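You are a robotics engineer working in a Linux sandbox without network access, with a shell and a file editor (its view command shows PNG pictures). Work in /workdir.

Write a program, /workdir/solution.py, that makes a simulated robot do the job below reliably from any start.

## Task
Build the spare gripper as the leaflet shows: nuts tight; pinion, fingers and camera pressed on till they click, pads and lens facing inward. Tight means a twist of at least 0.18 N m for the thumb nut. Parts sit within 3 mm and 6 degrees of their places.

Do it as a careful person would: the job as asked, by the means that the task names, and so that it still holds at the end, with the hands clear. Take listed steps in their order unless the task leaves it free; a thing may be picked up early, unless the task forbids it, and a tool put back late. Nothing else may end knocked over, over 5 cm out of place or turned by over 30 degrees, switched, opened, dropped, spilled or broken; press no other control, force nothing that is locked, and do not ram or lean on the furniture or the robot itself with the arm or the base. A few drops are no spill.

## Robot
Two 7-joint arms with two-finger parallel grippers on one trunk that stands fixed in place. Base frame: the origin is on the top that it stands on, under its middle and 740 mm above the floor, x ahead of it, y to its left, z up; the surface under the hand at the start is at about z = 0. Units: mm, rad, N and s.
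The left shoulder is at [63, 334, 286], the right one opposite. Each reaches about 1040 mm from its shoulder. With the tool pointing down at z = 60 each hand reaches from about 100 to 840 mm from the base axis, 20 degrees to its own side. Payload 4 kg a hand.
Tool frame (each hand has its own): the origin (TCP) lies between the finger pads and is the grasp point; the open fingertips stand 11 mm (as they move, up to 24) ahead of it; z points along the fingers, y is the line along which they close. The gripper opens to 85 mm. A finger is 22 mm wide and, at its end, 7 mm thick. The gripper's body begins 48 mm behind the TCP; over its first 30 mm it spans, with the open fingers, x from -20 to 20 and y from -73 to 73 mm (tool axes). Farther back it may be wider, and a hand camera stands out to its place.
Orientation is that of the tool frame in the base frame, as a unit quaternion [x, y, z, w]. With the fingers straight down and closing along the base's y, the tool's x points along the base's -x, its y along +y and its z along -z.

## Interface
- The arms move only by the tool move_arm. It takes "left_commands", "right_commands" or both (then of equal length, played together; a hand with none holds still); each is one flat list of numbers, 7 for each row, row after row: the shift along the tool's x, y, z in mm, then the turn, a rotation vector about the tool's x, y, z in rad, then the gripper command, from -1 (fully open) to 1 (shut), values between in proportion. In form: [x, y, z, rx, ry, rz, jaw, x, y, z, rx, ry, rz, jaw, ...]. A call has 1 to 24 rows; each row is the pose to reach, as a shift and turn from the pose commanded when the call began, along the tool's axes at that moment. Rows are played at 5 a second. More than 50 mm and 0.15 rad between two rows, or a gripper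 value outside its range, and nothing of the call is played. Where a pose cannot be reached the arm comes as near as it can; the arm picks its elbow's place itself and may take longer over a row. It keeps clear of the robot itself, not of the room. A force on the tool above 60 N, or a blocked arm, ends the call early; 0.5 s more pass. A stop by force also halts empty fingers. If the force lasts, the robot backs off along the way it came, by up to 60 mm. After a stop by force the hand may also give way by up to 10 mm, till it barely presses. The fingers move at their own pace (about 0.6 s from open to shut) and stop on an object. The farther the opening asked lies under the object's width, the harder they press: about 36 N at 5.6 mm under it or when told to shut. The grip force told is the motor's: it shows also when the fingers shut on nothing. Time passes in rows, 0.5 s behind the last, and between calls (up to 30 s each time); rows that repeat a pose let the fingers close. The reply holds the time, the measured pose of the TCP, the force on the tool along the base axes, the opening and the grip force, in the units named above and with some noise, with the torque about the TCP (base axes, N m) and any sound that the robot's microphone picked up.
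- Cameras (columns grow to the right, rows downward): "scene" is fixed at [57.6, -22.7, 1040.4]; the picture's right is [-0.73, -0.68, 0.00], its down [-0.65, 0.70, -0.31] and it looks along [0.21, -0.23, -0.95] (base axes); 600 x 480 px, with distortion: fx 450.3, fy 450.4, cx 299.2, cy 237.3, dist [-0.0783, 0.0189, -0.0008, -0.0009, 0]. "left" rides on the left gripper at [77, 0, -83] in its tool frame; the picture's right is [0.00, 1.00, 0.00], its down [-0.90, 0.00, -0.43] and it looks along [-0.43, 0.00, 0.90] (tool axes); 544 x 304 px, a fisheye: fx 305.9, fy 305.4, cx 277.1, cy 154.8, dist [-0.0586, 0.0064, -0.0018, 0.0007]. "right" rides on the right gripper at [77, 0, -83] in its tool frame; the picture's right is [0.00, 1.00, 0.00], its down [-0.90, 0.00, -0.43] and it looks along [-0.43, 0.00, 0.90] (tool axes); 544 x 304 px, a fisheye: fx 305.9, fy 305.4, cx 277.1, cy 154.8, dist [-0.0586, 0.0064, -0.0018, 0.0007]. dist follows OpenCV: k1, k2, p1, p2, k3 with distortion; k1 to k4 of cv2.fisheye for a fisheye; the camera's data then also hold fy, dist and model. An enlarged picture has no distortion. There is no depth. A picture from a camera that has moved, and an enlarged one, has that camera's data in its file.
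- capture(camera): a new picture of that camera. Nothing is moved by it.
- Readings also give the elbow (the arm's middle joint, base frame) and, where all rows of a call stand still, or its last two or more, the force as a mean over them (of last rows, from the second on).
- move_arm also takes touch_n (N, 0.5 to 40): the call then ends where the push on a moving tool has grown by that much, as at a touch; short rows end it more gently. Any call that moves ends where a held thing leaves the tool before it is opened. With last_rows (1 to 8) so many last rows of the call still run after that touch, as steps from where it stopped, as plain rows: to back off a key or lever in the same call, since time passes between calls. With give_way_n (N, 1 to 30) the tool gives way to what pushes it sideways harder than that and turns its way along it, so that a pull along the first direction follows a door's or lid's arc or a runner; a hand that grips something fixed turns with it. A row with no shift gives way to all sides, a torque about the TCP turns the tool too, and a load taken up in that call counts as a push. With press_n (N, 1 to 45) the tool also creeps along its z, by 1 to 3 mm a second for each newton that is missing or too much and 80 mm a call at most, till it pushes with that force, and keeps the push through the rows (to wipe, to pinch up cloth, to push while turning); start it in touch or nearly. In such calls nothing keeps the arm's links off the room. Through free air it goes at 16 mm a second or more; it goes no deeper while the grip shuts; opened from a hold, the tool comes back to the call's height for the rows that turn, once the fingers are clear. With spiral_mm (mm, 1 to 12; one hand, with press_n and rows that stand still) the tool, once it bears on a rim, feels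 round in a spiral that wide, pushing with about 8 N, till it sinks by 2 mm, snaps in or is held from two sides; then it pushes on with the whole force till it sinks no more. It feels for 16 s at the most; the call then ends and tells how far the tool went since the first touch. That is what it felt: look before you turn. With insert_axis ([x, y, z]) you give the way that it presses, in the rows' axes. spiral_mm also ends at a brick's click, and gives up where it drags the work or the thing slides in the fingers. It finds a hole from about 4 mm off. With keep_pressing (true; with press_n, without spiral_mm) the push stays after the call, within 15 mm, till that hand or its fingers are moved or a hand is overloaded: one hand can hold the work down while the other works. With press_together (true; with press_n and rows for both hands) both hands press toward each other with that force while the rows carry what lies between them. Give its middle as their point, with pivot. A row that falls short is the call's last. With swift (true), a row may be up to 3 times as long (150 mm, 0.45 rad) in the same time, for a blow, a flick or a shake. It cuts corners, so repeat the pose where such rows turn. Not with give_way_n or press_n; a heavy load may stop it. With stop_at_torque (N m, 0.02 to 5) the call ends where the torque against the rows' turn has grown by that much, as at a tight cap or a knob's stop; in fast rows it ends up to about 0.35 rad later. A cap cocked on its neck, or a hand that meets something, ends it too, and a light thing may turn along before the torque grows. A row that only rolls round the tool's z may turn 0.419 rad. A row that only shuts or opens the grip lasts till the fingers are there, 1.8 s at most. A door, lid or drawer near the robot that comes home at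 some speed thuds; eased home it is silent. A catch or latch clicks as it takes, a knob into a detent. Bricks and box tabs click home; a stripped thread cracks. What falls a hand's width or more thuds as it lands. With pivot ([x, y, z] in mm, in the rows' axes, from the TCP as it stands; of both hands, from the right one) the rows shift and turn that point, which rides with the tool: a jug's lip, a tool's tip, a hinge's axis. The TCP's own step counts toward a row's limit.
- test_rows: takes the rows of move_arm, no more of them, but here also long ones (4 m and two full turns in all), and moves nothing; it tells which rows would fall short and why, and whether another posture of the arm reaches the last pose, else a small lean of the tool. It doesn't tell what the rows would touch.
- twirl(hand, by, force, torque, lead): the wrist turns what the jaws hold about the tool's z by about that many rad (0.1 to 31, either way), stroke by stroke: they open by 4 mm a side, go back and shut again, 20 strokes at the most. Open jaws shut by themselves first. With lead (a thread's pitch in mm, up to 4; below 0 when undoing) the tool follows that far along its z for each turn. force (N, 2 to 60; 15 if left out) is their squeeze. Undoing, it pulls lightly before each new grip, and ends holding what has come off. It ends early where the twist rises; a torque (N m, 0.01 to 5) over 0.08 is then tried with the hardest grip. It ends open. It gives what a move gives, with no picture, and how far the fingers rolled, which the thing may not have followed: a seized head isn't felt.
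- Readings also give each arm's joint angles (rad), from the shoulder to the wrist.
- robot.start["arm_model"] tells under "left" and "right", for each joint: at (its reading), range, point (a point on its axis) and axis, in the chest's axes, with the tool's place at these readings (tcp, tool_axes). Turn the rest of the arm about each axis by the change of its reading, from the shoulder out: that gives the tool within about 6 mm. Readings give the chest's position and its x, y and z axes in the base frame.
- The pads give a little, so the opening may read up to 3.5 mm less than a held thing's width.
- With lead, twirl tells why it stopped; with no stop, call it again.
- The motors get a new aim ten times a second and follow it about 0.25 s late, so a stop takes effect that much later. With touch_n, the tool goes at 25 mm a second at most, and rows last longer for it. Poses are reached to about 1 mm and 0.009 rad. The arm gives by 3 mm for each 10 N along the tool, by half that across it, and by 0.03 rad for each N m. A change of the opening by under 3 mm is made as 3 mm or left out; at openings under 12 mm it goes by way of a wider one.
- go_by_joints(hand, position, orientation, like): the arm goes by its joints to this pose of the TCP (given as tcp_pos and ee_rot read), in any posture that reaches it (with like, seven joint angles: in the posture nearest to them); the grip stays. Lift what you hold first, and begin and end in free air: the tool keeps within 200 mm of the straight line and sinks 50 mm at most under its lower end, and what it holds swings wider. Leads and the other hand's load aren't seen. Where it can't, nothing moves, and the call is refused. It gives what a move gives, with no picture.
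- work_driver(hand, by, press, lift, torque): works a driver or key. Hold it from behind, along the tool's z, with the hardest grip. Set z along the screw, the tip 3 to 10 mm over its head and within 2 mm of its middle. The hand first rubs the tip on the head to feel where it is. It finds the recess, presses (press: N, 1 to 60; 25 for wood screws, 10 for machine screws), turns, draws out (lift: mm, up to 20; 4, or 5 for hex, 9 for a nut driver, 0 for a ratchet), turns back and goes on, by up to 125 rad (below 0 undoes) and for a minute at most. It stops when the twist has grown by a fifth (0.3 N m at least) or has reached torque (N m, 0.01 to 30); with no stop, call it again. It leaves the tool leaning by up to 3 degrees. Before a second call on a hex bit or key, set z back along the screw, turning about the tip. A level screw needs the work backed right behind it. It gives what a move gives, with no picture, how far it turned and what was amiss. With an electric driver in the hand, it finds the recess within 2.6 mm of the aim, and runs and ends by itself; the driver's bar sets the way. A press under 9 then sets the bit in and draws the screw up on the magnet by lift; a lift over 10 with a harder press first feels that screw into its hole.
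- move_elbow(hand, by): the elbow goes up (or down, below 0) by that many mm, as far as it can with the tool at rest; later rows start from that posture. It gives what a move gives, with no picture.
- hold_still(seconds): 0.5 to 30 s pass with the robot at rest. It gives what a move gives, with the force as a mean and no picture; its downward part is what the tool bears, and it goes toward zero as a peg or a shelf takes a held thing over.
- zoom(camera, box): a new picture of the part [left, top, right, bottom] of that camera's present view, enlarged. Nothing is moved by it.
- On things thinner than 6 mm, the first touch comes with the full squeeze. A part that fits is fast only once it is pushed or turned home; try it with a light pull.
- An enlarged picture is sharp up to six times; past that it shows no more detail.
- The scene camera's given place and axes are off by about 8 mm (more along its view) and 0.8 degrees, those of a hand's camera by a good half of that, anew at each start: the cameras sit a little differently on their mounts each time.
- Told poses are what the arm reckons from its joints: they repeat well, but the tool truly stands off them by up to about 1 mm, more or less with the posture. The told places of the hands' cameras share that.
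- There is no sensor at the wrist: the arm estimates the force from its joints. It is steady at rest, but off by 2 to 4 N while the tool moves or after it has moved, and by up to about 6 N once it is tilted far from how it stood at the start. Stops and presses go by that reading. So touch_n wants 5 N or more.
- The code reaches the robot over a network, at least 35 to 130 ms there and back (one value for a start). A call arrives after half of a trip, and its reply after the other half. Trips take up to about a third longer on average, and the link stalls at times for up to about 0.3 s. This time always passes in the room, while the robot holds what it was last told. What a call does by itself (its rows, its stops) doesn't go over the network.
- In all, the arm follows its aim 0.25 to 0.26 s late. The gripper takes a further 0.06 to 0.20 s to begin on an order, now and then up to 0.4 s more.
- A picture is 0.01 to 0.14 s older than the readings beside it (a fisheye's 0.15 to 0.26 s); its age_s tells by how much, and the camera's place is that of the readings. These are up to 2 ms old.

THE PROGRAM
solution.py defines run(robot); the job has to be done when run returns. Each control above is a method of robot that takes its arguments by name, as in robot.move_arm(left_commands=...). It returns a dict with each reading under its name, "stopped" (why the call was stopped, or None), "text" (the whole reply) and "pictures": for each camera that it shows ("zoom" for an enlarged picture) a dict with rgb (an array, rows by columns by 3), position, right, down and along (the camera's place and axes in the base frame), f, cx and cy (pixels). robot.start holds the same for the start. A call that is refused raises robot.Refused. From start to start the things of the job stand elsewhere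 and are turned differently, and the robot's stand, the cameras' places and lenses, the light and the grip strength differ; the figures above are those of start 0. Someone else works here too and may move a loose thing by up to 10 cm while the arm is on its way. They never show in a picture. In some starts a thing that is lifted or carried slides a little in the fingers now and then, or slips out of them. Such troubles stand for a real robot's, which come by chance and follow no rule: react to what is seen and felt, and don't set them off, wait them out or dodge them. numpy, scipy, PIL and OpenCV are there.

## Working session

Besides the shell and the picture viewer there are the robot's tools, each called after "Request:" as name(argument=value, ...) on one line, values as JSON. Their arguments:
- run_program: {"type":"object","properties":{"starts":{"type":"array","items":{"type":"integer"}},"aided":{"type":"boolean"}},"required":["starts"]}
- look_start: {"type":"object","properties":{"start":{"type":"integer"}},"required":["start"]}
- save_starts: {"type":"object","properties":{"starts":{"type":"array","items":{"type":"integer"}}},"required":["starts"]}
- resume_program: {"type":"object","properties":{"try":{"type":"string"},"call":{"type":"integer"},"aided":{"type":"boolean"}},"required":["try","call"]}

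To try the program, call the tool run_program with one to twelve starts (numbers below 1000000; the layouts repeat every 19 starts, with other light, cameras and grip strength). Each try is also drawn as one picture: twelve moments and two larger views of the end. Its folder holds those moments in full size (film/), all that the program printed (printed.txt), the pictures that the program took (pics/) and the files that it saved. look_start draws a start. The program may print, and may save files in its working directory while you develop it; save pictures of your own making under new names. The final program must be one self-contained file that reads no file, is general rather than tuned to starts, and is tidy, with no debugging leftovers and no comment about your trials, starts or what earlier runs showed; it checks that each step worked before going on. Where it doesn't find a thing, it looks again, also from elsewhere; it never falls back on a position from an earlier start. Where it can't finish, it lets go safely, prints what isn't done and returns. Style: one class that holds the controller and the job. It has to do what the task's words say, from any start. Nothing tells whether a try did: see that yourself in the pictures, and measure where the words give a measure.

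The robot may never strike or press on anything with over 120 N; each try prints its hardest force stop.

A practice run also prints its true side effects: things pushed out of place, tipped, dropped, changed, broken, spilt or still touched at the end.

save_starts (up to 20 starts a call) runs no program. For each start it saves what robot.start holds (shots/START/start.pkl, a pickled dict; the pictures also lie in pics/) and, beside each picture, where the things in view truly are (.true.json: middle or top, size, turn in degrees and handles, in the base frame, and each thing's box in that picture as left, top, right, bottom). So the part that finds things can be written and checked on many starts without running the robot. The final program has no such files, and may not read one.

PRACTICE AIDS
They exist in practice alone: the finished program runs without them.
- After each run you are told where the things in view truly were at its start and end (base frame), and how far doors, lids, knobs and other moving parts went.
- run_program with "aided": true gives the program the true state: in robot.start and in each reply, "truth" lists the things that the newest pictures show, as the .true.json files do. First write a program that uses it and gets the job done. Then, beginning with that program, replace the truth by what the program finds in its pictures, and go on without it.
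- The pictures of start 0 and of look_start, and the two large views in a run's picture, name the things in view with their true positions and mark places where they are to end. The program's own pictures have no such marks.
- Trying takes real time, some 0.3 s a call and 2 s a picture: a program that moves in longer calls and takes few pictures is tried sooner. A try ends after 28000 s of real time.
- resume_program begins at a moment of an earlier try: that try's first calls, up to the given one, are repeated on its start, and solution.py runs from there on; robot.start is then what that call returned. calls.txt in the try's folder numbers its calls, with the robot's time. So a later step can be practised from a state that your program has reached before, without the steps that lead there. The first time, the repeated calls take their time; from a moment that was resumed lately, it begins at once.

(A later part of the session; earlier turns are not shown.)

```bash
cd /workdir; cat src/e_job.py
```

```text
# ---------------------------------------------------------------- grips

@lru_cache(maxsize=None)
def grips(name):
    """The ways to hold a kind of part: the tool's pose in the part's frame, the width, and a cost."""
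    part, found = Record(form=KINDS[name].form, T=np.eye(4)), []
    for order, place in enumerate(KINDS[name].holds):
        for (rank, depth), pitch in itertools.product(enumerate(place.depths), np.arange(-180, 180, 7.5)):
            for side in (np.eye(4), HALF):
                T = place.T @ turn(Y, pitch) @ shift(z=depth - tip(place.width)) @ side
                if apart(hand_shape(place.width + 4), T, [part]) > 0.5:
                    found.append(Record(T=T, width=place.width, cost=0.3 * order + 0.4 * rank))
    return found


def lean(T):
    """Degrees by which a tool leans from pointing straight down."""
    return float(np.degrees(np.arccos(np.clip(-T[2, 2], -1, 1))))


def upward(T):
    """The direction nearest to straight up in which open jaws slide off what stands between them."""
    return unit(Z - T[2, 1] * T[:3, 1])


def lean_cost(T, weight):
    return weight * lean(T) * (1 + lean(T) / 50)


def among(thing, things):
    return any(thing is other for other in things)


HANDS = ("left", "right")
OTHER = {"left": "right", "right": "left"}
LOW_THINGS = Record(form=shape([(box(-1200, 1200, -1200, 1200, -50, 36), "unknown")]), T=np.eye(4))
OPEN = 85.0
MARGIN = 14.0
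MOST_LEAN = 62.0
TIGHT_TORQUE = 0.35
ATTEMPTS = 8
FAIR_SHARE = 0.64
LOOSE = 2.0
TAKE_SPREAD, SPREAD = 12, 7
TAKE_WEIGHT, PUT_WEIGHT, PUT_WEIGHTS, REGRIP_COST = 0.02, 0.045, {"nut": 0.08, "pinion": 0.06}, 2.5
LOOKS = ((0, 0), (-25, 0), (20, 0), (-50, 0), (-10, 28), (-10, -28))


class GripperBuilder:
    """Controls both arms and builds the gripper. A step that goes wrong raises RuntimeError and is tried anew."""

    def __init__(self, robot):
        self.robot = robot
        self.now = dict(robot.start)
        chest = pose(self.now["chest position"], np.array(self.now["chest axes"]).T)
        self.arms = {hand: make_arm(self.now["arm_model"][hand], chest) for hand in HANDS}
        self.aim = {hand: self.tool(hand) for hand in HANDS}
        self.opening = dict.fromkeys(HANDS, OPEN)
        self.lenses = {hand: make_view(self.now["pictures"][hand]) for hand in HANDS}
        self.mount = dict.fromkeys(HANDS, CAMERA_PLACE)
        self.table = {hand: bluest(self.lenses[hand]) for hand in HANDS}
        self.stand = [Record(form=form, T=np.eye(4)) for form in MAST]
        self.stand += [Record(form=PEDESTAL, T=shift(*arm.shoulder[:2])) for arm in self.arms.values()]
        self.bounds = []
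        self.fixed = []
        self.parts = []
        self.housing = None
        self.site = None
        self.rest = {}
        self.hand = "right"
        self.load = None
        self.lost_at = np.zeros(3)
        self.placed = {}
        self.begun = None
        self.misfits = 0
        self.failed = []
        self.shunned = []
        self.clicked = False
        self.troubled = False
        self.chance = np.random.default_rng(0)

    # ------------------------------------------------------------ readings and plain moves

    def call(self, control, **arguments):
        try:
            reply = getattr(self.robot, control)(**arguments)
        except self.robot.Refused as refusal:
            raise RuntimeError(f"{control} was refused: {refusal}") from None
        self.now.update(reply)
        for sound in re.findall(r"snap|click|pop", "".join(re.findall(r"heard:.*", reply["text"]))):
            self.clicked = sound != "pop"
        return reply

    def tool(self, hand=None):
        hand = hand or self.hand
        return pose(self.now[hand + "_tcp_pos"], Rotation.from_quat(self.now[hand + "_ee_rot"]).as_matrix())

    def joints(self, hand=None):
        return np.array(self.now[(hand or self.hand) + "_joint angles"])

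    def width(self):
        return self.now[self.hand + "_width"]

    def rows(self, poses):
        """The rows that lead the working hand through poses."""
        back, jaw = inverse(self.aim[self.hand]), 1 - 2 * self.opening[self.hand] / OPEN
        return {self.hand + "_commands": [float(v) for T in poses for v in (*twist_of(back @ T), jaw)]}

    def play(self, poses, **options):
        """Plays poses as one call; tells whether the hand came to the last one."""
        reply = self.call("move_arm", **self.rows(poses), **options)
        far, turned = gap(self.tool(), poses[-1])
        arrived = not reply["stopped"] and far < 2.5 and turned < 1.5
        self.aim[self.hand] = poses[-1] if arrived and "press_n" not in options else self.tool()
        return arrived

    def line(self, goal, step):
        """Poses along the straight line to a goal."""
        start = self.aim[self.hand]
        whole = twist_of(inverse(start) @ goal)
        count = int(max(np.linalg.norm(whole[:3]) / step, np.linalg.norm(whole[3:]) / 0.12)) + 1
        return [start @ twist(whole * k / count) for k in range(1, count + 1)]

    def glide(self, goal, step=25.0, **options):
        """Moves the tool straight to a pose; tells whether it came there."""
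        poses = self.line(goal, step)
        return all(self.play(poses[k:k + 24], **options) for k in range(0, len(poses), 24))

    def set_jaws(self, opening):
        self.opening[self.hand] = float(np.clip(opening, 0, OPEN))
        self.call("move_arm", **self.rows([self.aim[self.hand]]))

    # ------------------------------------------------------------ keeping clear

    def things(self, *without):
        """All that stands on the bench, as far as it is known."""
        skipped = without + ((self.load.part,) if self.load else ())
        return [thing for thing in self.bounds + self.fixed + self.parts if not among(thing, skipped)]

    def room(self, hand, q, things, load=None, whole=True):
        """For rows of joint angles, the narrowest gap round the arm; only with `whole` is the hand held off things."""
        arm, other = self.arms[hand], OTHER[hand]
        things = things + [LOW_THINGS] if whole else things
        centres, radii = ball_centres(arm, q), arm.radii
        if load:
            carried = apply(inverse(load.grip), load.part.kind.balls)
            T = tool_poses(arm, q)
            centres = np.concatenate([centres, carried @ T[:, :3, :3].transpose(0, 2, 1) + T[:, None, :3, 3]], 1)
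            radii = np.r_[radii, np.full(len(carried), load.part.kind.ball_radius)]
        gaps = np.full(centres.shape[:2], 80.0)
        for group, part in ((things, slice(0, None if whole else len(ARM_BALLS))), (self.stand[:-2], slice(None)),
                            (self.stand[-2:], slice(3, None if whole else len(ARM_BALLS) + 6))):
            for thing in group:
                gaps[:, part] = np.minimum(gaps[:, part], clearance(thing.form, thing.T, centres[:, part], 110)
                                           - radii[part] + (0 if whole or group is things else 8))
        others = ball_centres(self.arms[other], self.rest.get(other, self.joints(other))[None])[0]
        between = np.linalg.norm(centres[:, :, None] - others, axis=3) - radii[:, None] - arm.radii - 15
        own = np.linalg.norm(centres[:, 9:, None] - centres[:, None, :2], axis=3) - radii[9:, None] - radii[:2]
        return np.minimum(gaps.min(1), np.minimum(between.min((1, 2)), own.min((1, 2))))

    def route(self, hand, goal):
        """Postures through which an arm goes to a goal on straight lines of its joints."""
        arm, start, things = self.arms[hand], self.joints(hand), self.things()
        load = self.load if hand == self.hand else None
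        need = min(MARGIN, self.room(hand, np.array([start, goal]), things, load).min() - 2)

        def free(a, b):
            q = np.linspace(a, b, 3 + int(np.abs(b - a) @ [18, 18, 14, 14, 9, 9, 3]))
            return all(self.room(hand, q[k::4], things, load).min() > need for k in range(min(4, len(q))))

        if free(start, goal):
            return [goal]
        trees = [[start]], [[goal]]
        for spread in (0.2, 0.35, 0.5, 0.8, 0.3, 1.2, 0.6, 0.9, 1.5):
            shares = np.clip(self.chance.uniform(-0.2, 1.2, (150, 1)), 0, 1)
            vias = start + (goal - start) * shares + spread * self.chance.normal(size=(150, 7))
            vias = vias[(leeway(arm, vias) > 0).all(1) & (vias[:, 3] > 0.4)]
            vias = vias[(self.room(hand, vias, things, load) > 2 * MARGIN) & (tool_poses(arm, vias)[:, 2, 2] < 0)]
            for via in sorted(vias, key=lambda v: np.linalg.norm(v - start) + np.linalg.norm(v - goal))[:25]:
                paths = [next((path for path in tree[:1] + sorted(tree[1:], key=lambda p: np.linalg.norm(p[-1] - via))[:2]
                               if free(path[-1], via)), None) for tree in trees]
                if all(paths):
                    return paths[0][1:] + [via] + paths[1][::-1]
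                for tree, path in zip(trees, paths):
                    tree += [path + [via]] if path else []
        raise RuntimeError(f"no free way for the {hand} arm")

    def swing(self, hand, goal, T=None):
        """Turns an arm's joints to a posture, in pieces where the tool would stray far from the straight line."""
        start, arm = self.joints(hand), self.arms[hand]
        poses = tool_poses(arm, np.linspace(start, goal, 13))
        track, T = poses[:, :3, 3], poses[-1] if T is None else T
        stray = np.linalg.norm(track - np.linspace(track[0], track[-1], 13), axis=1).max()
        if stray > 130 or track[:, 2].min() < track[[0, -1], 2].min() - 30:
            self.swing(hand, (start + goal) / 2)
            self.swing(hand, goal, T)
            return
        reply = self.call("go_by_joints", hand=hand, position=T[:3, 3].tolist(), like=goal.tolist(),
                          orientation=Rotation.from_matrix(T[:3, :3]).as_quat().tolist())
        arrived = not reply["stopped"] and gap(self.tool(hand), T)[0] < 3
        self.aim[hand] = T if arrived else self.tool(hand)
        if not arrived:
            raise RuntimeError(f"the {hand} arm was stopped on its way: {reply['stopped']}")

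    def travel(self, hand, goal, T=None):
        """Takes an arm to a posture round all that is known, after the other arm has gone to its rest."""
        other = OTHER[hand]
        if other in self.rest and np.abs(self.joints(other) - self.rest[other]).max() > 0.3:
            rests, self.rest = self.rest, {}
            try:
                self.travel(other, rests[other])
            finally:
                self.rest = rests
        self.hand = hand
        self.shunned.append(goal)
        for via in self.route(hand, goal)[:-1]:
            self.swing(hand, via)
        self.swing(hand, goal, T)
        self.shunned.pop()

    def effort(self, hand, q):
        """What it costs to take an arm to each of these postures."""
        turning = np.abs(q - self.joints(hand)) * [1, 1, 1, 1, 1, 1, 0.5]
        shunned = sum(5 * (np.abs(q - other).max(1) < 0.7) for other in self.shunned)
        return strain(self.arms[hand], q) + 0.4 * turning.max(1) + 1.5 * (hand != self.hand) + shunned

    def choose_rests(self):
        """Picks a posture for each idle arm, high and turned away from the work."""
        rests = {}
        for hand, arm in self.arms.items():
            spots = [shift(*arm.shoulder[:2], 420) @ turn(Z, azimuth) @ shift(x=reach) @ OVER
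                     for azimuth in range(-150, 151, 15) for reach in (210, 300)]
            q = np.concatenate([postures(arm, T) for T in spots])
            centres = ball_centres(arm, q)[..., :2]
            off_work = np.linalg.norm(centres - self.housing.T[:2, 3], axis=2)[:, 4:].min(1)
            off_other = np.linalg.norm(centres - self.arms[OTHER[hand]].shoulder[:2], axis=2).min(1)
            cost = strain(arm, q) - np.minimum(off_work, 520) / 80 - np.minimum(off_other, 620) / 80
            rests[hand] = q[np.where(self.room(hand, q, self.things()) > 40, cost, np.inf).argmin()]
        self.rest = rests

    # ------------------------------------------------------------ pictures

    def shoot(self, points=None, border=6.0):
        """A picture of the working hand's camera, enlarged round points if they are given."""
        hand, lens = self.hand, self.lenses[self.hand]
        if points is None:
            picture = self.call("capture", camera=hand)["pictures"][hand]
        else:
            lens.T = self.tool() @ self.mount[hand]
            pixels = np.clip(project(lens, points), 0, lens.size)
            half = np.clip(np.ptp(pixels, axis=0).max() / 2 + border, 46, lens.size[1] / 2)
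            centre = np.clip((pixels.min(0) + pixels.max(0)) / 2, half, lens.size - half)
            corners = np.r_[centre - half, centre + half].round().tolist()
            picture = self.call("zoom", camera=hand, box=corners)["pictures"]["zoom"]
        view = make_view(picture)
        view.tool = pose(self.tool()[:3, 3], view.told[:3, :3] @ CAMERA_TURN.T)
        view.T = view.tool @ self.mount[hand]
        view.hand, view.width, view.joints = hand, self.width(), {h: self.joints(h) for h in HANDS}
        view.blinds = [(hand_shape(round(self.width())), view.tool)]
        return view

    def sight_pads(self):
        """Pictures of the hand's own pads at several openings, each with the pad's pose in the tool's frame."""
        sights = []
        for opening, groups in ((25, [(0, 1)]), (55, [(0, 1)]), (OPEN, [(0,), (1,)])):
            self.set_jaws(opening)
            self.settle()
            pad = shape(pad_solids(self.width()))
            for group in groups:
                sides = [(np.eye(4), HALF)[k] for k in group]
                tips = [apply(side, pad.corners[pad.corners[:, 2] > 0]) for side in sides]
                view = self.shoot(apply(self.tool(), np.concatenate(tips)), 40)
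                sights += [Record(**{**vars(view), "blinds": [], "pad": side @ shift(y=view.width / 2, z=tip(view.width))})
                           for side in sides]
        return sights

    def calibrate(self, hand):
        """Finds the camera's true place on the hand; where that is in doubt, also against another background."""
        self.hand = hand
        mount, share = fit_mount(self.sight_pads())
        for _ in range(2):
            if share < FAIR_SHARE:
                self.glide(shift(z=25) @ self.aim[hand] @ turn(Z, -50 * np.sign(self.joints()[6])))
                mount, share = max((mount, share), fit_mount(self.sight_pads()), key=lambda fit: fit[1])
        self.mount[hand] = mount
        return share

    def go_look(self, points, distance, earlier=(), without=()):
        """Takes a hand to where its camera has a free view of points, from another side than the earlier views."""
        target, things, choices = points.mean(0), self.things(), []
        blinds = self.blinds(*without)
        for yaw, (pitch, roll) in itertools.product(range(0, 360, 30), LOOKS):
            R = turn(Z, yaw) @ turn(Y, pitch) @ turn(X, roll) @ OVER
            for far in (distance, 1.5 * distance):
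                T = shift(*target) @ R @ shift(*-apply(CAMERA_PLACE, [0, -0.04 * far, far]))
                eye = T @ CAMERA_PLACE
                alike = max([1 - angle(eye[:3, 2], target - view.T[:3, 3]) / 50 for view in earlier] + [0])
                choices.append((12 * alike + 2 * (far > distance) + abs(angle(eye[:3, 2], -Z) - 30) / 25, T))
        best = Record(cost=np.inf)
        for cost, T in sorted(choices, key=lambda choice: choice[0]):
            if cost > best.cost:
                break
            cost += 12 * hidden(Record(T=T @ CAMERA_PLACE), points, blinds).mean()
            for hand in [self.hand] if self.load else HANDS:
                q = postures(self.arms[hand], T)
                q = q[cost + self.effort(hand, q) < best.cost]
                q = q[self.room(hand, q, things, self.load) > MARGIN + 6] if len(q) else q
                if len(q):
                    costs = cost + self.effort(hand, q)
                    best = Record(cost=costs.min(), hand=hand, q=q[costs.argmin()], T=T)
        if best.cost == np.inf:
            raise RuntimeError("no place to look from")
        self.travel(best.hand, best.q, best.T)

    def blinds(self, *without):
        """The shapes and poses of all that may hide something from a camera."""
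        return [(thing.form, thing.T) for thing in self.things(*without, *self.bounds) + self.stand]

    # ------------------------------------------------------------ planning a grip

    def hand_room(self, T, width, things):
        near = [thing for thing in things + self.stand if clearance(thing.form, thing.T, T[None, :3, 3], 0)[0] < 280]
        return apart(hand_shape(round(width)), T, near)

    def access(self, hand, T, width, spread, things, load=None):
        """How a hand comes down to a tool pose: the pose it hovers at, its postures there and their costs; or None."""
        arm, up = self.arms[hand], upward(T)
        low = postures(arm, T)
        if not len(low):
            return None
        narrowest = self.hand_room(T, width, things)
        for height in (0, 12, 30, 55):
            narrowest = min(narrowest, self.hand_room(shift(*height * up) @ T, width + spread, things) + 0.5)
            if narrowest < 1:
                return None
        low = low[self.room(hand, low, things, whole=False) > 8]
        extra = 0.3 * max(4 - narrowest, 0) + sum(4 * (h == hand) * max(1 - np.dot(gap(T, P), (1 / 60, 1 / 40)), 0)
                                                  for h, P in self.failed)
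        for height in (55, 75, 100, 130) if len(low) else ():
            hover = shift(*height * up) @ T
            q = postures(arm, hover)
            if not len(q):
                break
            change = np.abs(q[:, None] - low).max(2)
            costs = np.where(change < 0.35 + height / 120, strain(arm, low) + change, np.inf).min(1)
            good = (costs < np.inf) & (self.room(hand, q, things, load) > MARGIN + 2)
            if good.any():
                costs = (costs + strain(arm, q))[good] / 2 + extra
                return Record(hand=hand, T=T, hover=hover, q=q[good], costs=costs, cost=costs.min())
        return None

    def ways(self, hand, part, grip, place, spread, weight):
        """All ways down for a hand that grips a part at a pose, one for each like turn of the part."""
        found, things = [], self.things(part)
        for same in part.kind.alike:
            T = place @ same @ grip.T
            way = lean(T) < MOST_LEAN and self.access(hand, T, grip.width, spread, things, Record(part=part, grip=grip.T))
            if way:
                found.append(Record(**vars(way), same=same, total=way.cost + lean_cost(T, weight)))
        return found

    def transfer(self, part, source, target, weight, known, limit=np.inf):
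        """The cheapest way under a limit for one hand to take a part from one pose to another, or None."""
        def ends(hand, number, place, spread, weight):
            key = (hand, number, place.tobytes(), spread)
            if key not in known:
                known[key] = self.ways(hand, part, choices[number], place, spread, weight)
            return known[key]

        def least_leans(place):
            ups = (place @ np.array(part.kind.alike))[:, 2, :3]
            return np.degrees(np.arccos(np.clip(-ups @ np.array([g.T[:3, 2] for g in choices]).T, -1, 1))).min(0)

        choices, best = grips(part.kind.name), None
        leans = np.array([least_leans(source), least_leans(target)])
        bounds = [g.cost for g in choices] + [TAKE_WEIGHT, weight] @ (leans * (1 + leans / 50))
        for number in np.argsort(bounds):
            if bounds[number] + 0.9 > limit:
                break
            for hand in HANDS if leans[:, number].max() < MOST_LEAN else ():
                takes = ends(hand, number, source, TAKE_SPREAD, TAKE_WEIGHT)
                for take, put in itertools.product(takes, ends(hand, number, target, SPREAD, weight) if takes else ()):
                    turned = angle(take.T[:3, 0], put.T[:3, 0]) / 150
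                    cost = choices[number].cost + take.total + put.total + turned + 0.7 * (hand != self.hand)
                    if cost < limit:
                        limit, best = cost, Record(cost=cost, grip=choices[number], take=take, put=put, target=target)
        return best

    def free_spots(self, part):
        """Level places with room to set a part down, spread over the work area, the handiest first."""
        x, y = np.mgrid[-320:400:20, -240:220:20].reshape(2, -1)
        on_mat = inset(MAT, x, y)
        spots = apply(self.housing.T, np.c_[x, y, np.where(on_mat > 0, MAT_TOP, 0)])
        room = np.min([clearance(thing.form, thing.T, spots + [0, 0, 7], 150) for thing in self.things(part) + self.stand
                       if thing.form.high[2] > MAT_TOP], 0) - part.form.radius
        reach = np.array([np.linalg.norm(spots - arm.shoulder * [1, 1, 0], axis=1) for arm in self.arms.values()])
        cost = np.abs(reach - 430).min(0) / 100 + np.hypot(x, y) / 200 - np.minimum(room, 70) / 25
        cost += sum(3 * (np.linalg.norm(spots - T[:3, 3], axis=1) < 70) for _, T in self.failed)
        chosen = []
        for k in np.argsort(cost):
            if room[k] > 25 and abs(on_mat[k]) > part.form.radius + 4:
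                if all(np.linalg.norm(spots[k] - other) > 110 for other in chosen):
                    chosen.append(spots[k])
        return chosen[:6]

    def plan(self, part, target):
        """How to take a part next: straight to its target, or to a free spot where it can be gripped better."""
        known, weight = {}, PUT_WEIGHTS.get(part.kind.name, PUT_WEIGHT)
        best = self.transfer(part, part.T, target, weight, known)
        limit = best.cost - REGRIP_COST - 3 * part.regrips if best else np.inf
        spots = self.free_spots(part) if limit > 2 else []
        for spot, yaw in itertools.product(spots, range(0, 360 // min(len(part.kind.alike), 4), 45)):
            between = shift(*spot) @ turn(Z, heading(target) + yaw)
            first = self.transfer(part, part.T, between, TAKE_WEIGHT, known, limit - 1)
            second = first and self.transfer(part, between, target, weight, known, limit - first.cost)
            if second:
                best, limit = first, first.cost + second.cost - 0.3
        for rest in [] if best else sorted(rests(part.kind.name), key=lambda T: -T[2, 2]):
            if rest[2, 2] > part.T[2, 2] + 0.2 or part.regrips < 2:
                for spot, yaw in itertools.product(spots[:3], range(0, 360, 45)):
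                    best = best or self.transfer(part, part.T, shift(*spot) @ turn(Z, yaw) @ rest, TAKE_WEIGHT, known)
        if not best:
            raise RuntimeError(f"no way to grip the {part.kind.name}")
        return best

    def hover(self, way):
        """Goes to where a way down begins, and makes sure that the arm can follow it."""
        self.failed.append((way.hand, way.T))
        q = way.q[(way.costs + self.effort(way.hand, way.q) - strain(self.arms[way.hand], way.q)).argmin()]
        self.travel(way.hand, q, way.hover)
        if not self.reachable(self.line(way.T, 25)):
            raise RuntimeError("the arm cannot follow the way down")

    def reachable(self, poses):
        return not any("fall short" in key for key in self.call("test_rows", **self.rows(poses)))
```

```bash
cd /workdir; cat src/ef_look.py; cat dev/devrun.py dev/build.py dev/ed.py dev/x1.py dev/lg.sh
```

```text
    # ------------------------------------------------------------ finding the bench and the parts

    def settle(self):
        self.call("hold_still", seconds=0.5)

    def refine(self, thing, T, views, slack, schedule):
        """A thing's pose as pictures show it, with the share of its edges that they bear out."""
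        blinds = self.blinds(thing)
        if self.load:
            blinds.append((self.load.part.form, self.tool() @ inverse(self.load.grip)))
        return fit_pose(thing.kind.look if hasattr(thing, "kind") else thing.form, T, views, slack, schedule, blinds)

    def inspect(self, points, distance, without, views=(), count=2):
        """Adds pictures of some points, each from another side."""
        views = list(views)
        for _ in range(count):
            self.go_look(points, distance, views, without)
            self.settle()
            views.append(self.shoot(points, 25))
        return views

    def lay_out(self, frame, keep_out):
        """Takes the bench to stand round a pose of the housing, with a space that the arms keep out of."""
        self.housing, self.site = Record(form=HOUSING, T=frame), frame
        self.bounds = [Record(form=form, T=frame) for form in BOUNDS + [shape([(keep_out, "unknown")])]]
        self.fixed = [self.housing] + [Record(form=form, T=frame) for form in FITTINGS + [RAILS]]

    def find_kit(self):
        """Finds the housing and the leaflet, at first from high above all that stands on the bench."""
        views = [make_view(picture) for picture in self.robot.start["pictures"].values()]
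        close, everywhere = [], box(-1200, 600, -400, 600, 0, 265)
        for _ in range(5):
            self.lay_out(find_bench(views + close), everywhere)
            self.choose_rests()
            self.go_look(apply(self.site, HOUSING.corners), 430, close, (self.housing,))
            self.settle()
            close.append(self.shoot())
            fit = find_housing(close[-1], self.site, self.blinds(self.housing))
            if fit.share > 0.68:
                break
        else:
            raise RuntimeError("the housing was not found")
        self.lay_out(fit.T, box(-360, 380, 210, 560, 0, 270))
        views = []
        for _ in range(3):
            self.go_look(apply(self.site, slab(-150, 150, 250, 330, 0)), 430, views)
            self.settle()
            views.append(self.shoot())
            leaflet = find_leaflet(close + views, self.site)
            if leaflet.share > 0.62 and leaflet.length > 900:
                self.bounds.pop()
                self.fixed.append(Record(form=ROUND_LEAFLET, T=leaflet.T))
                break
        views = self.inspect(apply(self.site, HOUSING.corners), 300, (self.housing,))
        self.site = self.housing.T = self.refine(self.housing, self.site, views, [3, 3, 2, 0.1, 0.1, 2], (4, 3, 2, 1, 0.6)).T
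        self.choose_rests()

    def lay_flat(self, view, without=()):
        """Masks all known things in a picture and takes the table's tone from the rest; gives its top view."""
        limbs = [(LIMB, shift(*centre)) for hand, q in view.joints.items()
                 for centre in ball_centres(self.arms[hand], q[None])[0, :7 if hand == view.hand else None]]
        blinds = [(form, T) for form, T in self.blinds(*without) if form is not RAILS]
        view.mask, view.table = shadow_mask(view, view.blinds + limbs + blinds), self.table[view.hand]
        eye, ray = view.T[:3, 3], view.T[:3, :3] @ np.r_[(view.size / 2 - view.centre) / view.f, 1]
        centre, half = apply(inverse(self.site), eye - ray * eye[2] / ray[2]), min(eye[2] * 300 / view.f[0], 320)
        view.table = self.table[view.hand] = table_tone(top_view(view, self.site, centre, half, 4), view.table)
        return top_view(view, self.site, centre, half, 2)

    def identify(self, kinds, views, near, spread, without=()):
        """Fits of these kinds of part to what pictures show about a point, the likeliest first."""
        fits = []
        for view in views:
            self.lay_flat(view, without)
        for kind in kinds:
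            for floor in kind.floors:
                found = recognise(kind, views, self.site, np.r_[near[:2], floor], spread, self.blinds(*without))
                fits += [Record(**vars(fit), kind=kind) for fit in found]
        return sorted(fits, key=merit, reverse=True)

    def loose(self, kind):
        return [part for part in self.parts if part.kind is kind and not among(part, self.placed.values())]

    def lacking(self, kinds):
        """Whether fewer parts of one of these kinds are known than the leaflet needs."""
        return any(sum(part.kind is kind for part in self.parts) < sum(step.kind is kind for step in STEPS) for kind in kinds)

    def forget(self, part):
        self.parts = [other for other in self.parts if other is not part]
        self.lost_at = apply(part.T, part.form.middle)

    def spot_parts(self, view):
        """Adds the parts that a wide picture shows and that aren't known yet; gives the points that it has shown."""
        tried = []
        while True:
            top = self.lay_flat(view)
            patches = [patch for patch in blobs(top, 2) if self.lacking(patch.kinds)
                       and all(np.linalg.norm(patch.points.mean(0) - centre) > 12 for centre in tried)]
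            if not patches:
                return top.points[ndimage.minimum_filter(within(view, project(view, top.points)), 15) & top.known]
            patch = max(patches, key=lambda patch: len(patch.points))
            tried.append(patch.points.mean(0))
            close = self.shoot(patch.points, 20)
            near = tried[-1] + (view.T[:3, 3] - tried[-1]) * 12 / view.T[2, 3]
            spread = 15 + np.linalg.norm(patch.points - tried[-1], axis=1).max() / 2
            fits = self.identify(patch.kinds, [close], near, spread)
            if fits and fits[0].share > FAIR_SHARE + 0.06:
                self.parts.append(Record(kind=fits[0].kind, form=fits[0].kind.form, T=fits[0].T, regrips=0, tries=0))

    def survey(self, kinds, near):
        """Looks over the bench, beginning near a point, till all parts of these kinds are known."""
        x, y = np.mgrid[-440:480:20, -320:380:20].reshape(2, -1)
        cells = apply(self.site, np.c_[x, y, np.full(len(x), 8)])
        cells = cells[np.min([clearance(thing.form, thing.T, cells, 20) for thing in self.fixed + self.stand], 0) > 10]
        around = np.linalg.norm(cells[:, None] - cells, axis=2) < 150
        looks, views = np.zeros(len(cells)), []
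        while self.lacking(kinds) and len(views) < 20:
            patch = around[(around @ (np.exp(-np.linalg.norm(cells - near, axis=1) / 200) * 0.08 ** looks)).argmax()]
            self.go_look(cells[patch], 380, [view for view in views if within(view, project(view, cells[patch])).mean() > 0.6])
            self.settle()
            views.append(self.shoot())
            seen = cKDTree(self.spot_parts(views[-1])).query(cells)[0] < 8
            looks += np.maximum(seen, 0.4 * patch)

    def locate(self, step):
        """A loose part for a step, measured from two sides, or from more where its pose is in doubt."""
        for _ in range(4):
            if not self.loose(step.kind):
                self.survey([step.kind], self.lost_at)
            if not self.loose(step.kind):
                self.parts = list(self.placed.values())
                break
            part = min(self.loose(step.kind), key=lambda part: part.tries)
            views, points = [], apply(part.T, part.form.corners)
            for count in (2, 1):
                views = self.inspect(points, 190 + part.form.radius, (part,), views, count)
                fits = self.identify([part.kind], views, points.mean(0), 25, (part,))
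                fits.append(self.refine(part, part.T, views, [4, 4, 4, 6, 6, 6], (4, 3, 2, 1, 0.7, 0.4)))
                best, *others = distinct(part.kind, sorted(fits, key=merit, reverse=True), 20, 2)
                doubt = any(merit(fit) > 0.9 * merit(best) for fit in others)
                if best.share < 0.55 or best.share > FAIR_SHARE + 0.04 and not doubt:
                    break
            if best.share > FAIR_SHARE:
                part.T = best.T
                part.tries += 1
                return part
            self.forget(part)
        raise RuntimeError(f"no {step.kind.name} was found")

import time, pickle, os, traceback
np.set_printoptions(precision=2, suppress=True, linewidth=220)
_log = open('log.txt', 'w')
def log(*a):
    _log.write(' '.join(('%.2f' % x) if isinstance(x, float) else str(x) for x in a) + '\n'); _log.flush()
NAMES = {'servo motor':'motor','brass pinion':'pinion','toothed rack':'rack','slotted cover':'cover','thumb nut':'nut','gripper finger':'finger','camera bracket':'bracket','wrist camera':'camera'}
def tw(T): 
    s = twist_of(T); return np.r_[s[:3], np.degrees(s[3:])]
def slim(view): return {k: v for k, v in vars(view).items() if k not in ('image', 'blinds', 'mask')}
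def draw(view, items, name, blinds=()):
    pickle.dump(dict(slim(view), fit=items[0][1] if items else None), open(name + '.v', 'wb'))
    im = (255 * (view.rgb / 255.) ** .7).astype('uint8')
    for form, T in items:
        m = outline(form, T, view, blinds, spacing=4)
        if not len(m.points): continue
        f = find_edges(view, m, T, 4); miss, tr = match(f, np.zeros(len(m.points)), 2.0)
        for p, t in zip(f.pixels, tr):
            q = np.round(p).astype(int); im[q[1], q[0]:q[0] + 2] = (0, 255, 0) if t > .35 else (255, 0, 0)
    cv2.imwrite(name + '.jpg', im[..., ::-1])
SKIP = ('time:', 'left_', 'right_', 'chest ', 'left joints allow', 'right joints allow')
class Dev(GripperBuilder):
    n = 0; pic = 0; quiet = False; last = None
    def H(self, P): return apply(inverse(self.housing.T), P) if self.housing else P
    def vs_truth(self, kind, T):
        ts = [t for t in self.now.get('truth') or [] if NAMES.get(t['name']) == kind.name]; c = apply(T, kind.form.middle)
        if not ts: return ''
        t = min(ts, key=lambda t: np.linalg.norm(t['centre'] - c)); return 'TRUE %s tilt %s' % ((t['centre'] - c).round(1), t['tilt'])
    def call(self, control, **a):
        self.n += 1
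        try: r = super().call(control, **a)
        except RuntimeError as e: log('  #%d' % self.n, e); raise
        h = a.get('hand', self.hand)
        extra = ' | '.join(l for l in r['text'].split('\n') if l.strip() and not l.startswith(SKIP))
        opts = {k: v for k, v in a.items() if not k.endswith('commands') and k not in ('hand', 'position', 'orientation', 'like', 'camera', 'box', 'insert_axis', 'pivot')}
        if control not in ('zoom', 'capture'):
            Tl = self.tool(h)
            log('  #%d' % self.n, self.now['time'], control[:5], h[0], opts or '', self.H(Tl[:3, 3]), 'lean %.0f' % lean(Tl), 'F', self.now[h + '_force'], 'M', self.now[h + '_wrist_torque'], 'w', self.now[h + '_width'], 'g', self.now[h + '_gripper_force'], np.round(self.joints(h), 2) if control in ('go_by_joints',) else '', extra.replace('the force on the tool changed by as much as was asked; the commanded pose now lies on the row\'s line, as far along as the tool got', 'TOUCH')[:400])
        if r.get('stopped') and 'as much as was asked' not in r['stopped'] and 'stop_at_torque' not in a: log('STOPPED', self.n, control, r['stopped'][:150])
        return r
    def allblinds(self, thing): return self.blinds(thing) + ([(self.load.part.form, self.tool() @ inverse(self.load.grip))] if self.load else [])
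    def refine(self, thing, T0, views, slack, schedule):
        fit = super().refine(thing, T0, views, slack, schedule)
        nm = thing.kind.name if hasattr(thing, 'kind') else 'housing'; self.last = views
        if not self.quiet or nm == 'housing':
            self.pic += 1; log('fit', self.pic, nm, 'share', fit.share, 'len %.0f' % fit.length, 'change', tw(inverse(T0) @ fit.T))
            for i, v in enumerate(views): draw(v, [(thing.kind.look if hasattr(thing, 'kind') else thing.form, fit.T)], 'f%03d_%d_%s' % (self.pic, i, nm), self.allblinds(thing))
        return fit
    def identify(self, kinds, views, near, spread, without=()):
        t = time.process_time(); F = super().identify(kinds, views, near, spread, without); self.pic += 1
        log('ident', self.pic, self.H(near).round(), [k.name for k in kinds], *['%s %.2f/%.0f' % (f.kind.name, f.share, merit(f)) for f in F[:3]], self.vs_truth(F[0].kind, F[0].T) if F else '', 'cpu', time.process_time() - t)
        for i, v in enumerate(views): draw(v, [(f.kind.look, f.T) for f in F[:1]], 'f%03d_%d_ident' % (self.pic, i), self.blinds(*without))
        return F
    def spot_parts(self, view):
        self.pic += 1; n = self.pic; r = super().spot_parts(view); draw(view, [(p.kind.look, p.T) for p in self.parts], 'f%03d_wide' % n)
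        log('survey', n, len(self.parts), 'parts'); return r
    def locate(self, step):
        p = super().locate(step); log('LOCATED', p.kind.name, self.H(apply(p.T, p.form.middle)), 'tilt %.0f' % angle(p.T[:3, 2], Z), self.vs_truth(p.kind, p.T)); return p
    def report(self, text):
        log('TROUBLE', text); print('#%d' % self.n, text)
        if ': ' in text: self.save('trouble%d' % self.n)
    def calibrate(self, hand):
        s = super().calibrate(hand); log('calib', s, tw(inverse(CAMERA_PLACE) @ self.mount[hand]))
    def route(self, hand, goal):
        self.goal_q = goal; t = time.process_time(); r = super().route(hand, goal)
        if time.process_time() - t > 3: log('route', len(r), 'cpu', time.process_time() - t)
        return r
    def swing(self, hand, goal, T=None):
        try: super().swing(hand, goal, T)
        except RuntimeError: log('SWING', hand, self.joints(hand).tolist(), goal.round(3).tolist(), self.joints(OTHER[hand]).tolist()); raise
    def plan(self, part, target):
        t = time.process_time(); p = super().plan(part, target)
        log('plan', p.cost, p.take.hand, 'leans', lean(p.take.T), lean(p.put.T), 'w', p.grip.width, 'to', self.H(p.target[:3, 3]), 'cpu', time.process_time() - t); return p
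    def plan_strokes(self, *a):
        t = time.process_time(); r = super().plan_strokes(*a); log('strokes', r[0].hand, lean(r[0].T), r[1], 'cpu', time.process_time() - t); return r
    def check(self, part, step):
        self.quiet = True
        try: off = super().check(part, step)
        finally: self.quiet = False
        self.pic += 1; V = self.last; log('CHECK', self.pic, step.name, off, 'tilt %.1f' % angle(part.T[:3, 2], Z), 'share', fit_pose(part.kind.look, part.T, V, [.1] * 6, (.5,), self.blinds(part)).share, 'clicked', self.clicked, self.vs_truth(part.kind, part.T))
        for i, v in enumerate(V): draw(v, [(part.kind.look, part.T)], 'f%03d_%d_check' % (self.pic, i), self.blinds(part))
        return off
    def lower(self, goal, entry):
        self.goal = goal; super().lower(goal, entry); self.left()
    def press(self, *a, **k): super().press(*a, **k); self.left()
    def left(b): log('left', b.H(b.tool()[:3, 3]) - b.H(b.goal[:3, 3]))
    def measure_load(self):
        r = super().measure_load(); view, step, share = r; self.pic += 1
        log('load', self.pic, 'share', share, step[:3], np.degrees(step[3:]))
        draw(view, [(self.load.part.kind.look, view.tool @ inverse(self.load.grip))], 'f%03d_load_%s' % (self.pic, self.load.part.kind.name))
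        return r
    def attempt(self, name, action, *a):
        log('=====', name, self.now['time']); ok = super().attempt(name, action, *a)
        if ok: self.save(name.replace(' ', '_'))
        return ok
    def save(self, name):
        d = {k: v for k, v in vars(self).items() if k not in ('robot', 'now', 'last')}
        d['now'] = {k: v for k, v in self.now.items() if k not in ('pictures', 'truth')}
        pickle.dump(d, open(name + '.pkl', 'wb')); log('SAVED', name, 'call', self.n)
def restore(robot, path):
    b = Dev.__new__(Dev); vars(b).update(pickle.load(open(path, 'rb'))); b.robot = robot
    for p in b.parts: p.kind = KINDS[p.kind.name]; p.form = p.kind.form
    for t in b.fixed:
        if np.array_equal(t.form.corners, RAILS.corners): t.form = RAILS
    return b

def run(robot):
    t0 = time.time()
    try: main(robot)
    except Exception: log(traceback.format_exc()); print(traceback.format_exc()[-600:])
    log('real', time.time() - t0, time.process_time())
import sys,glob
s=''.join(open(f).read().rstrip('\n')+('\n\n' if 'e_job' in f or 'ef_' in f or '/f_' in f or '/g_' in f else '\n\n\n') for f in sorted(glob.glob('/workdir/src/*.py')))
for f in sys.argv[1:]: s+='\n'+open('/workdir/dev/'+f).read()
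open('/workdir/solution.py','w').write(s.rstrip('\n')+'\n'); compile(s,'solution.py','exec')
def sub(p, a, b, n=1):
    p='/workdir/'+p; s=open(p).read(); assert a in s, (p, a); open(p,'w').write(s.replace(a,b,n))
def cut(p, a, b, new):
    p='/workdir/'+p; s=open(p).read(); i=s.index(a); j=s.index(b,i+1) if b else len(s); open(p,'w').write(s[:i]+new+s[j:])
def main(robot): Dev(robot).build()
#!/bin/bash
d=${D:-$(ls -d /workdir/runs/*/ | tail -1)}; grep -v "${V:-hold_\|test_\|go_by}" $d/log.txt | { [ -n "$M" ] && cat || sed 's/ M \[[^]]*\]//'; } | cut -c1-${W:-260} | tail -n ${1:-60}
```

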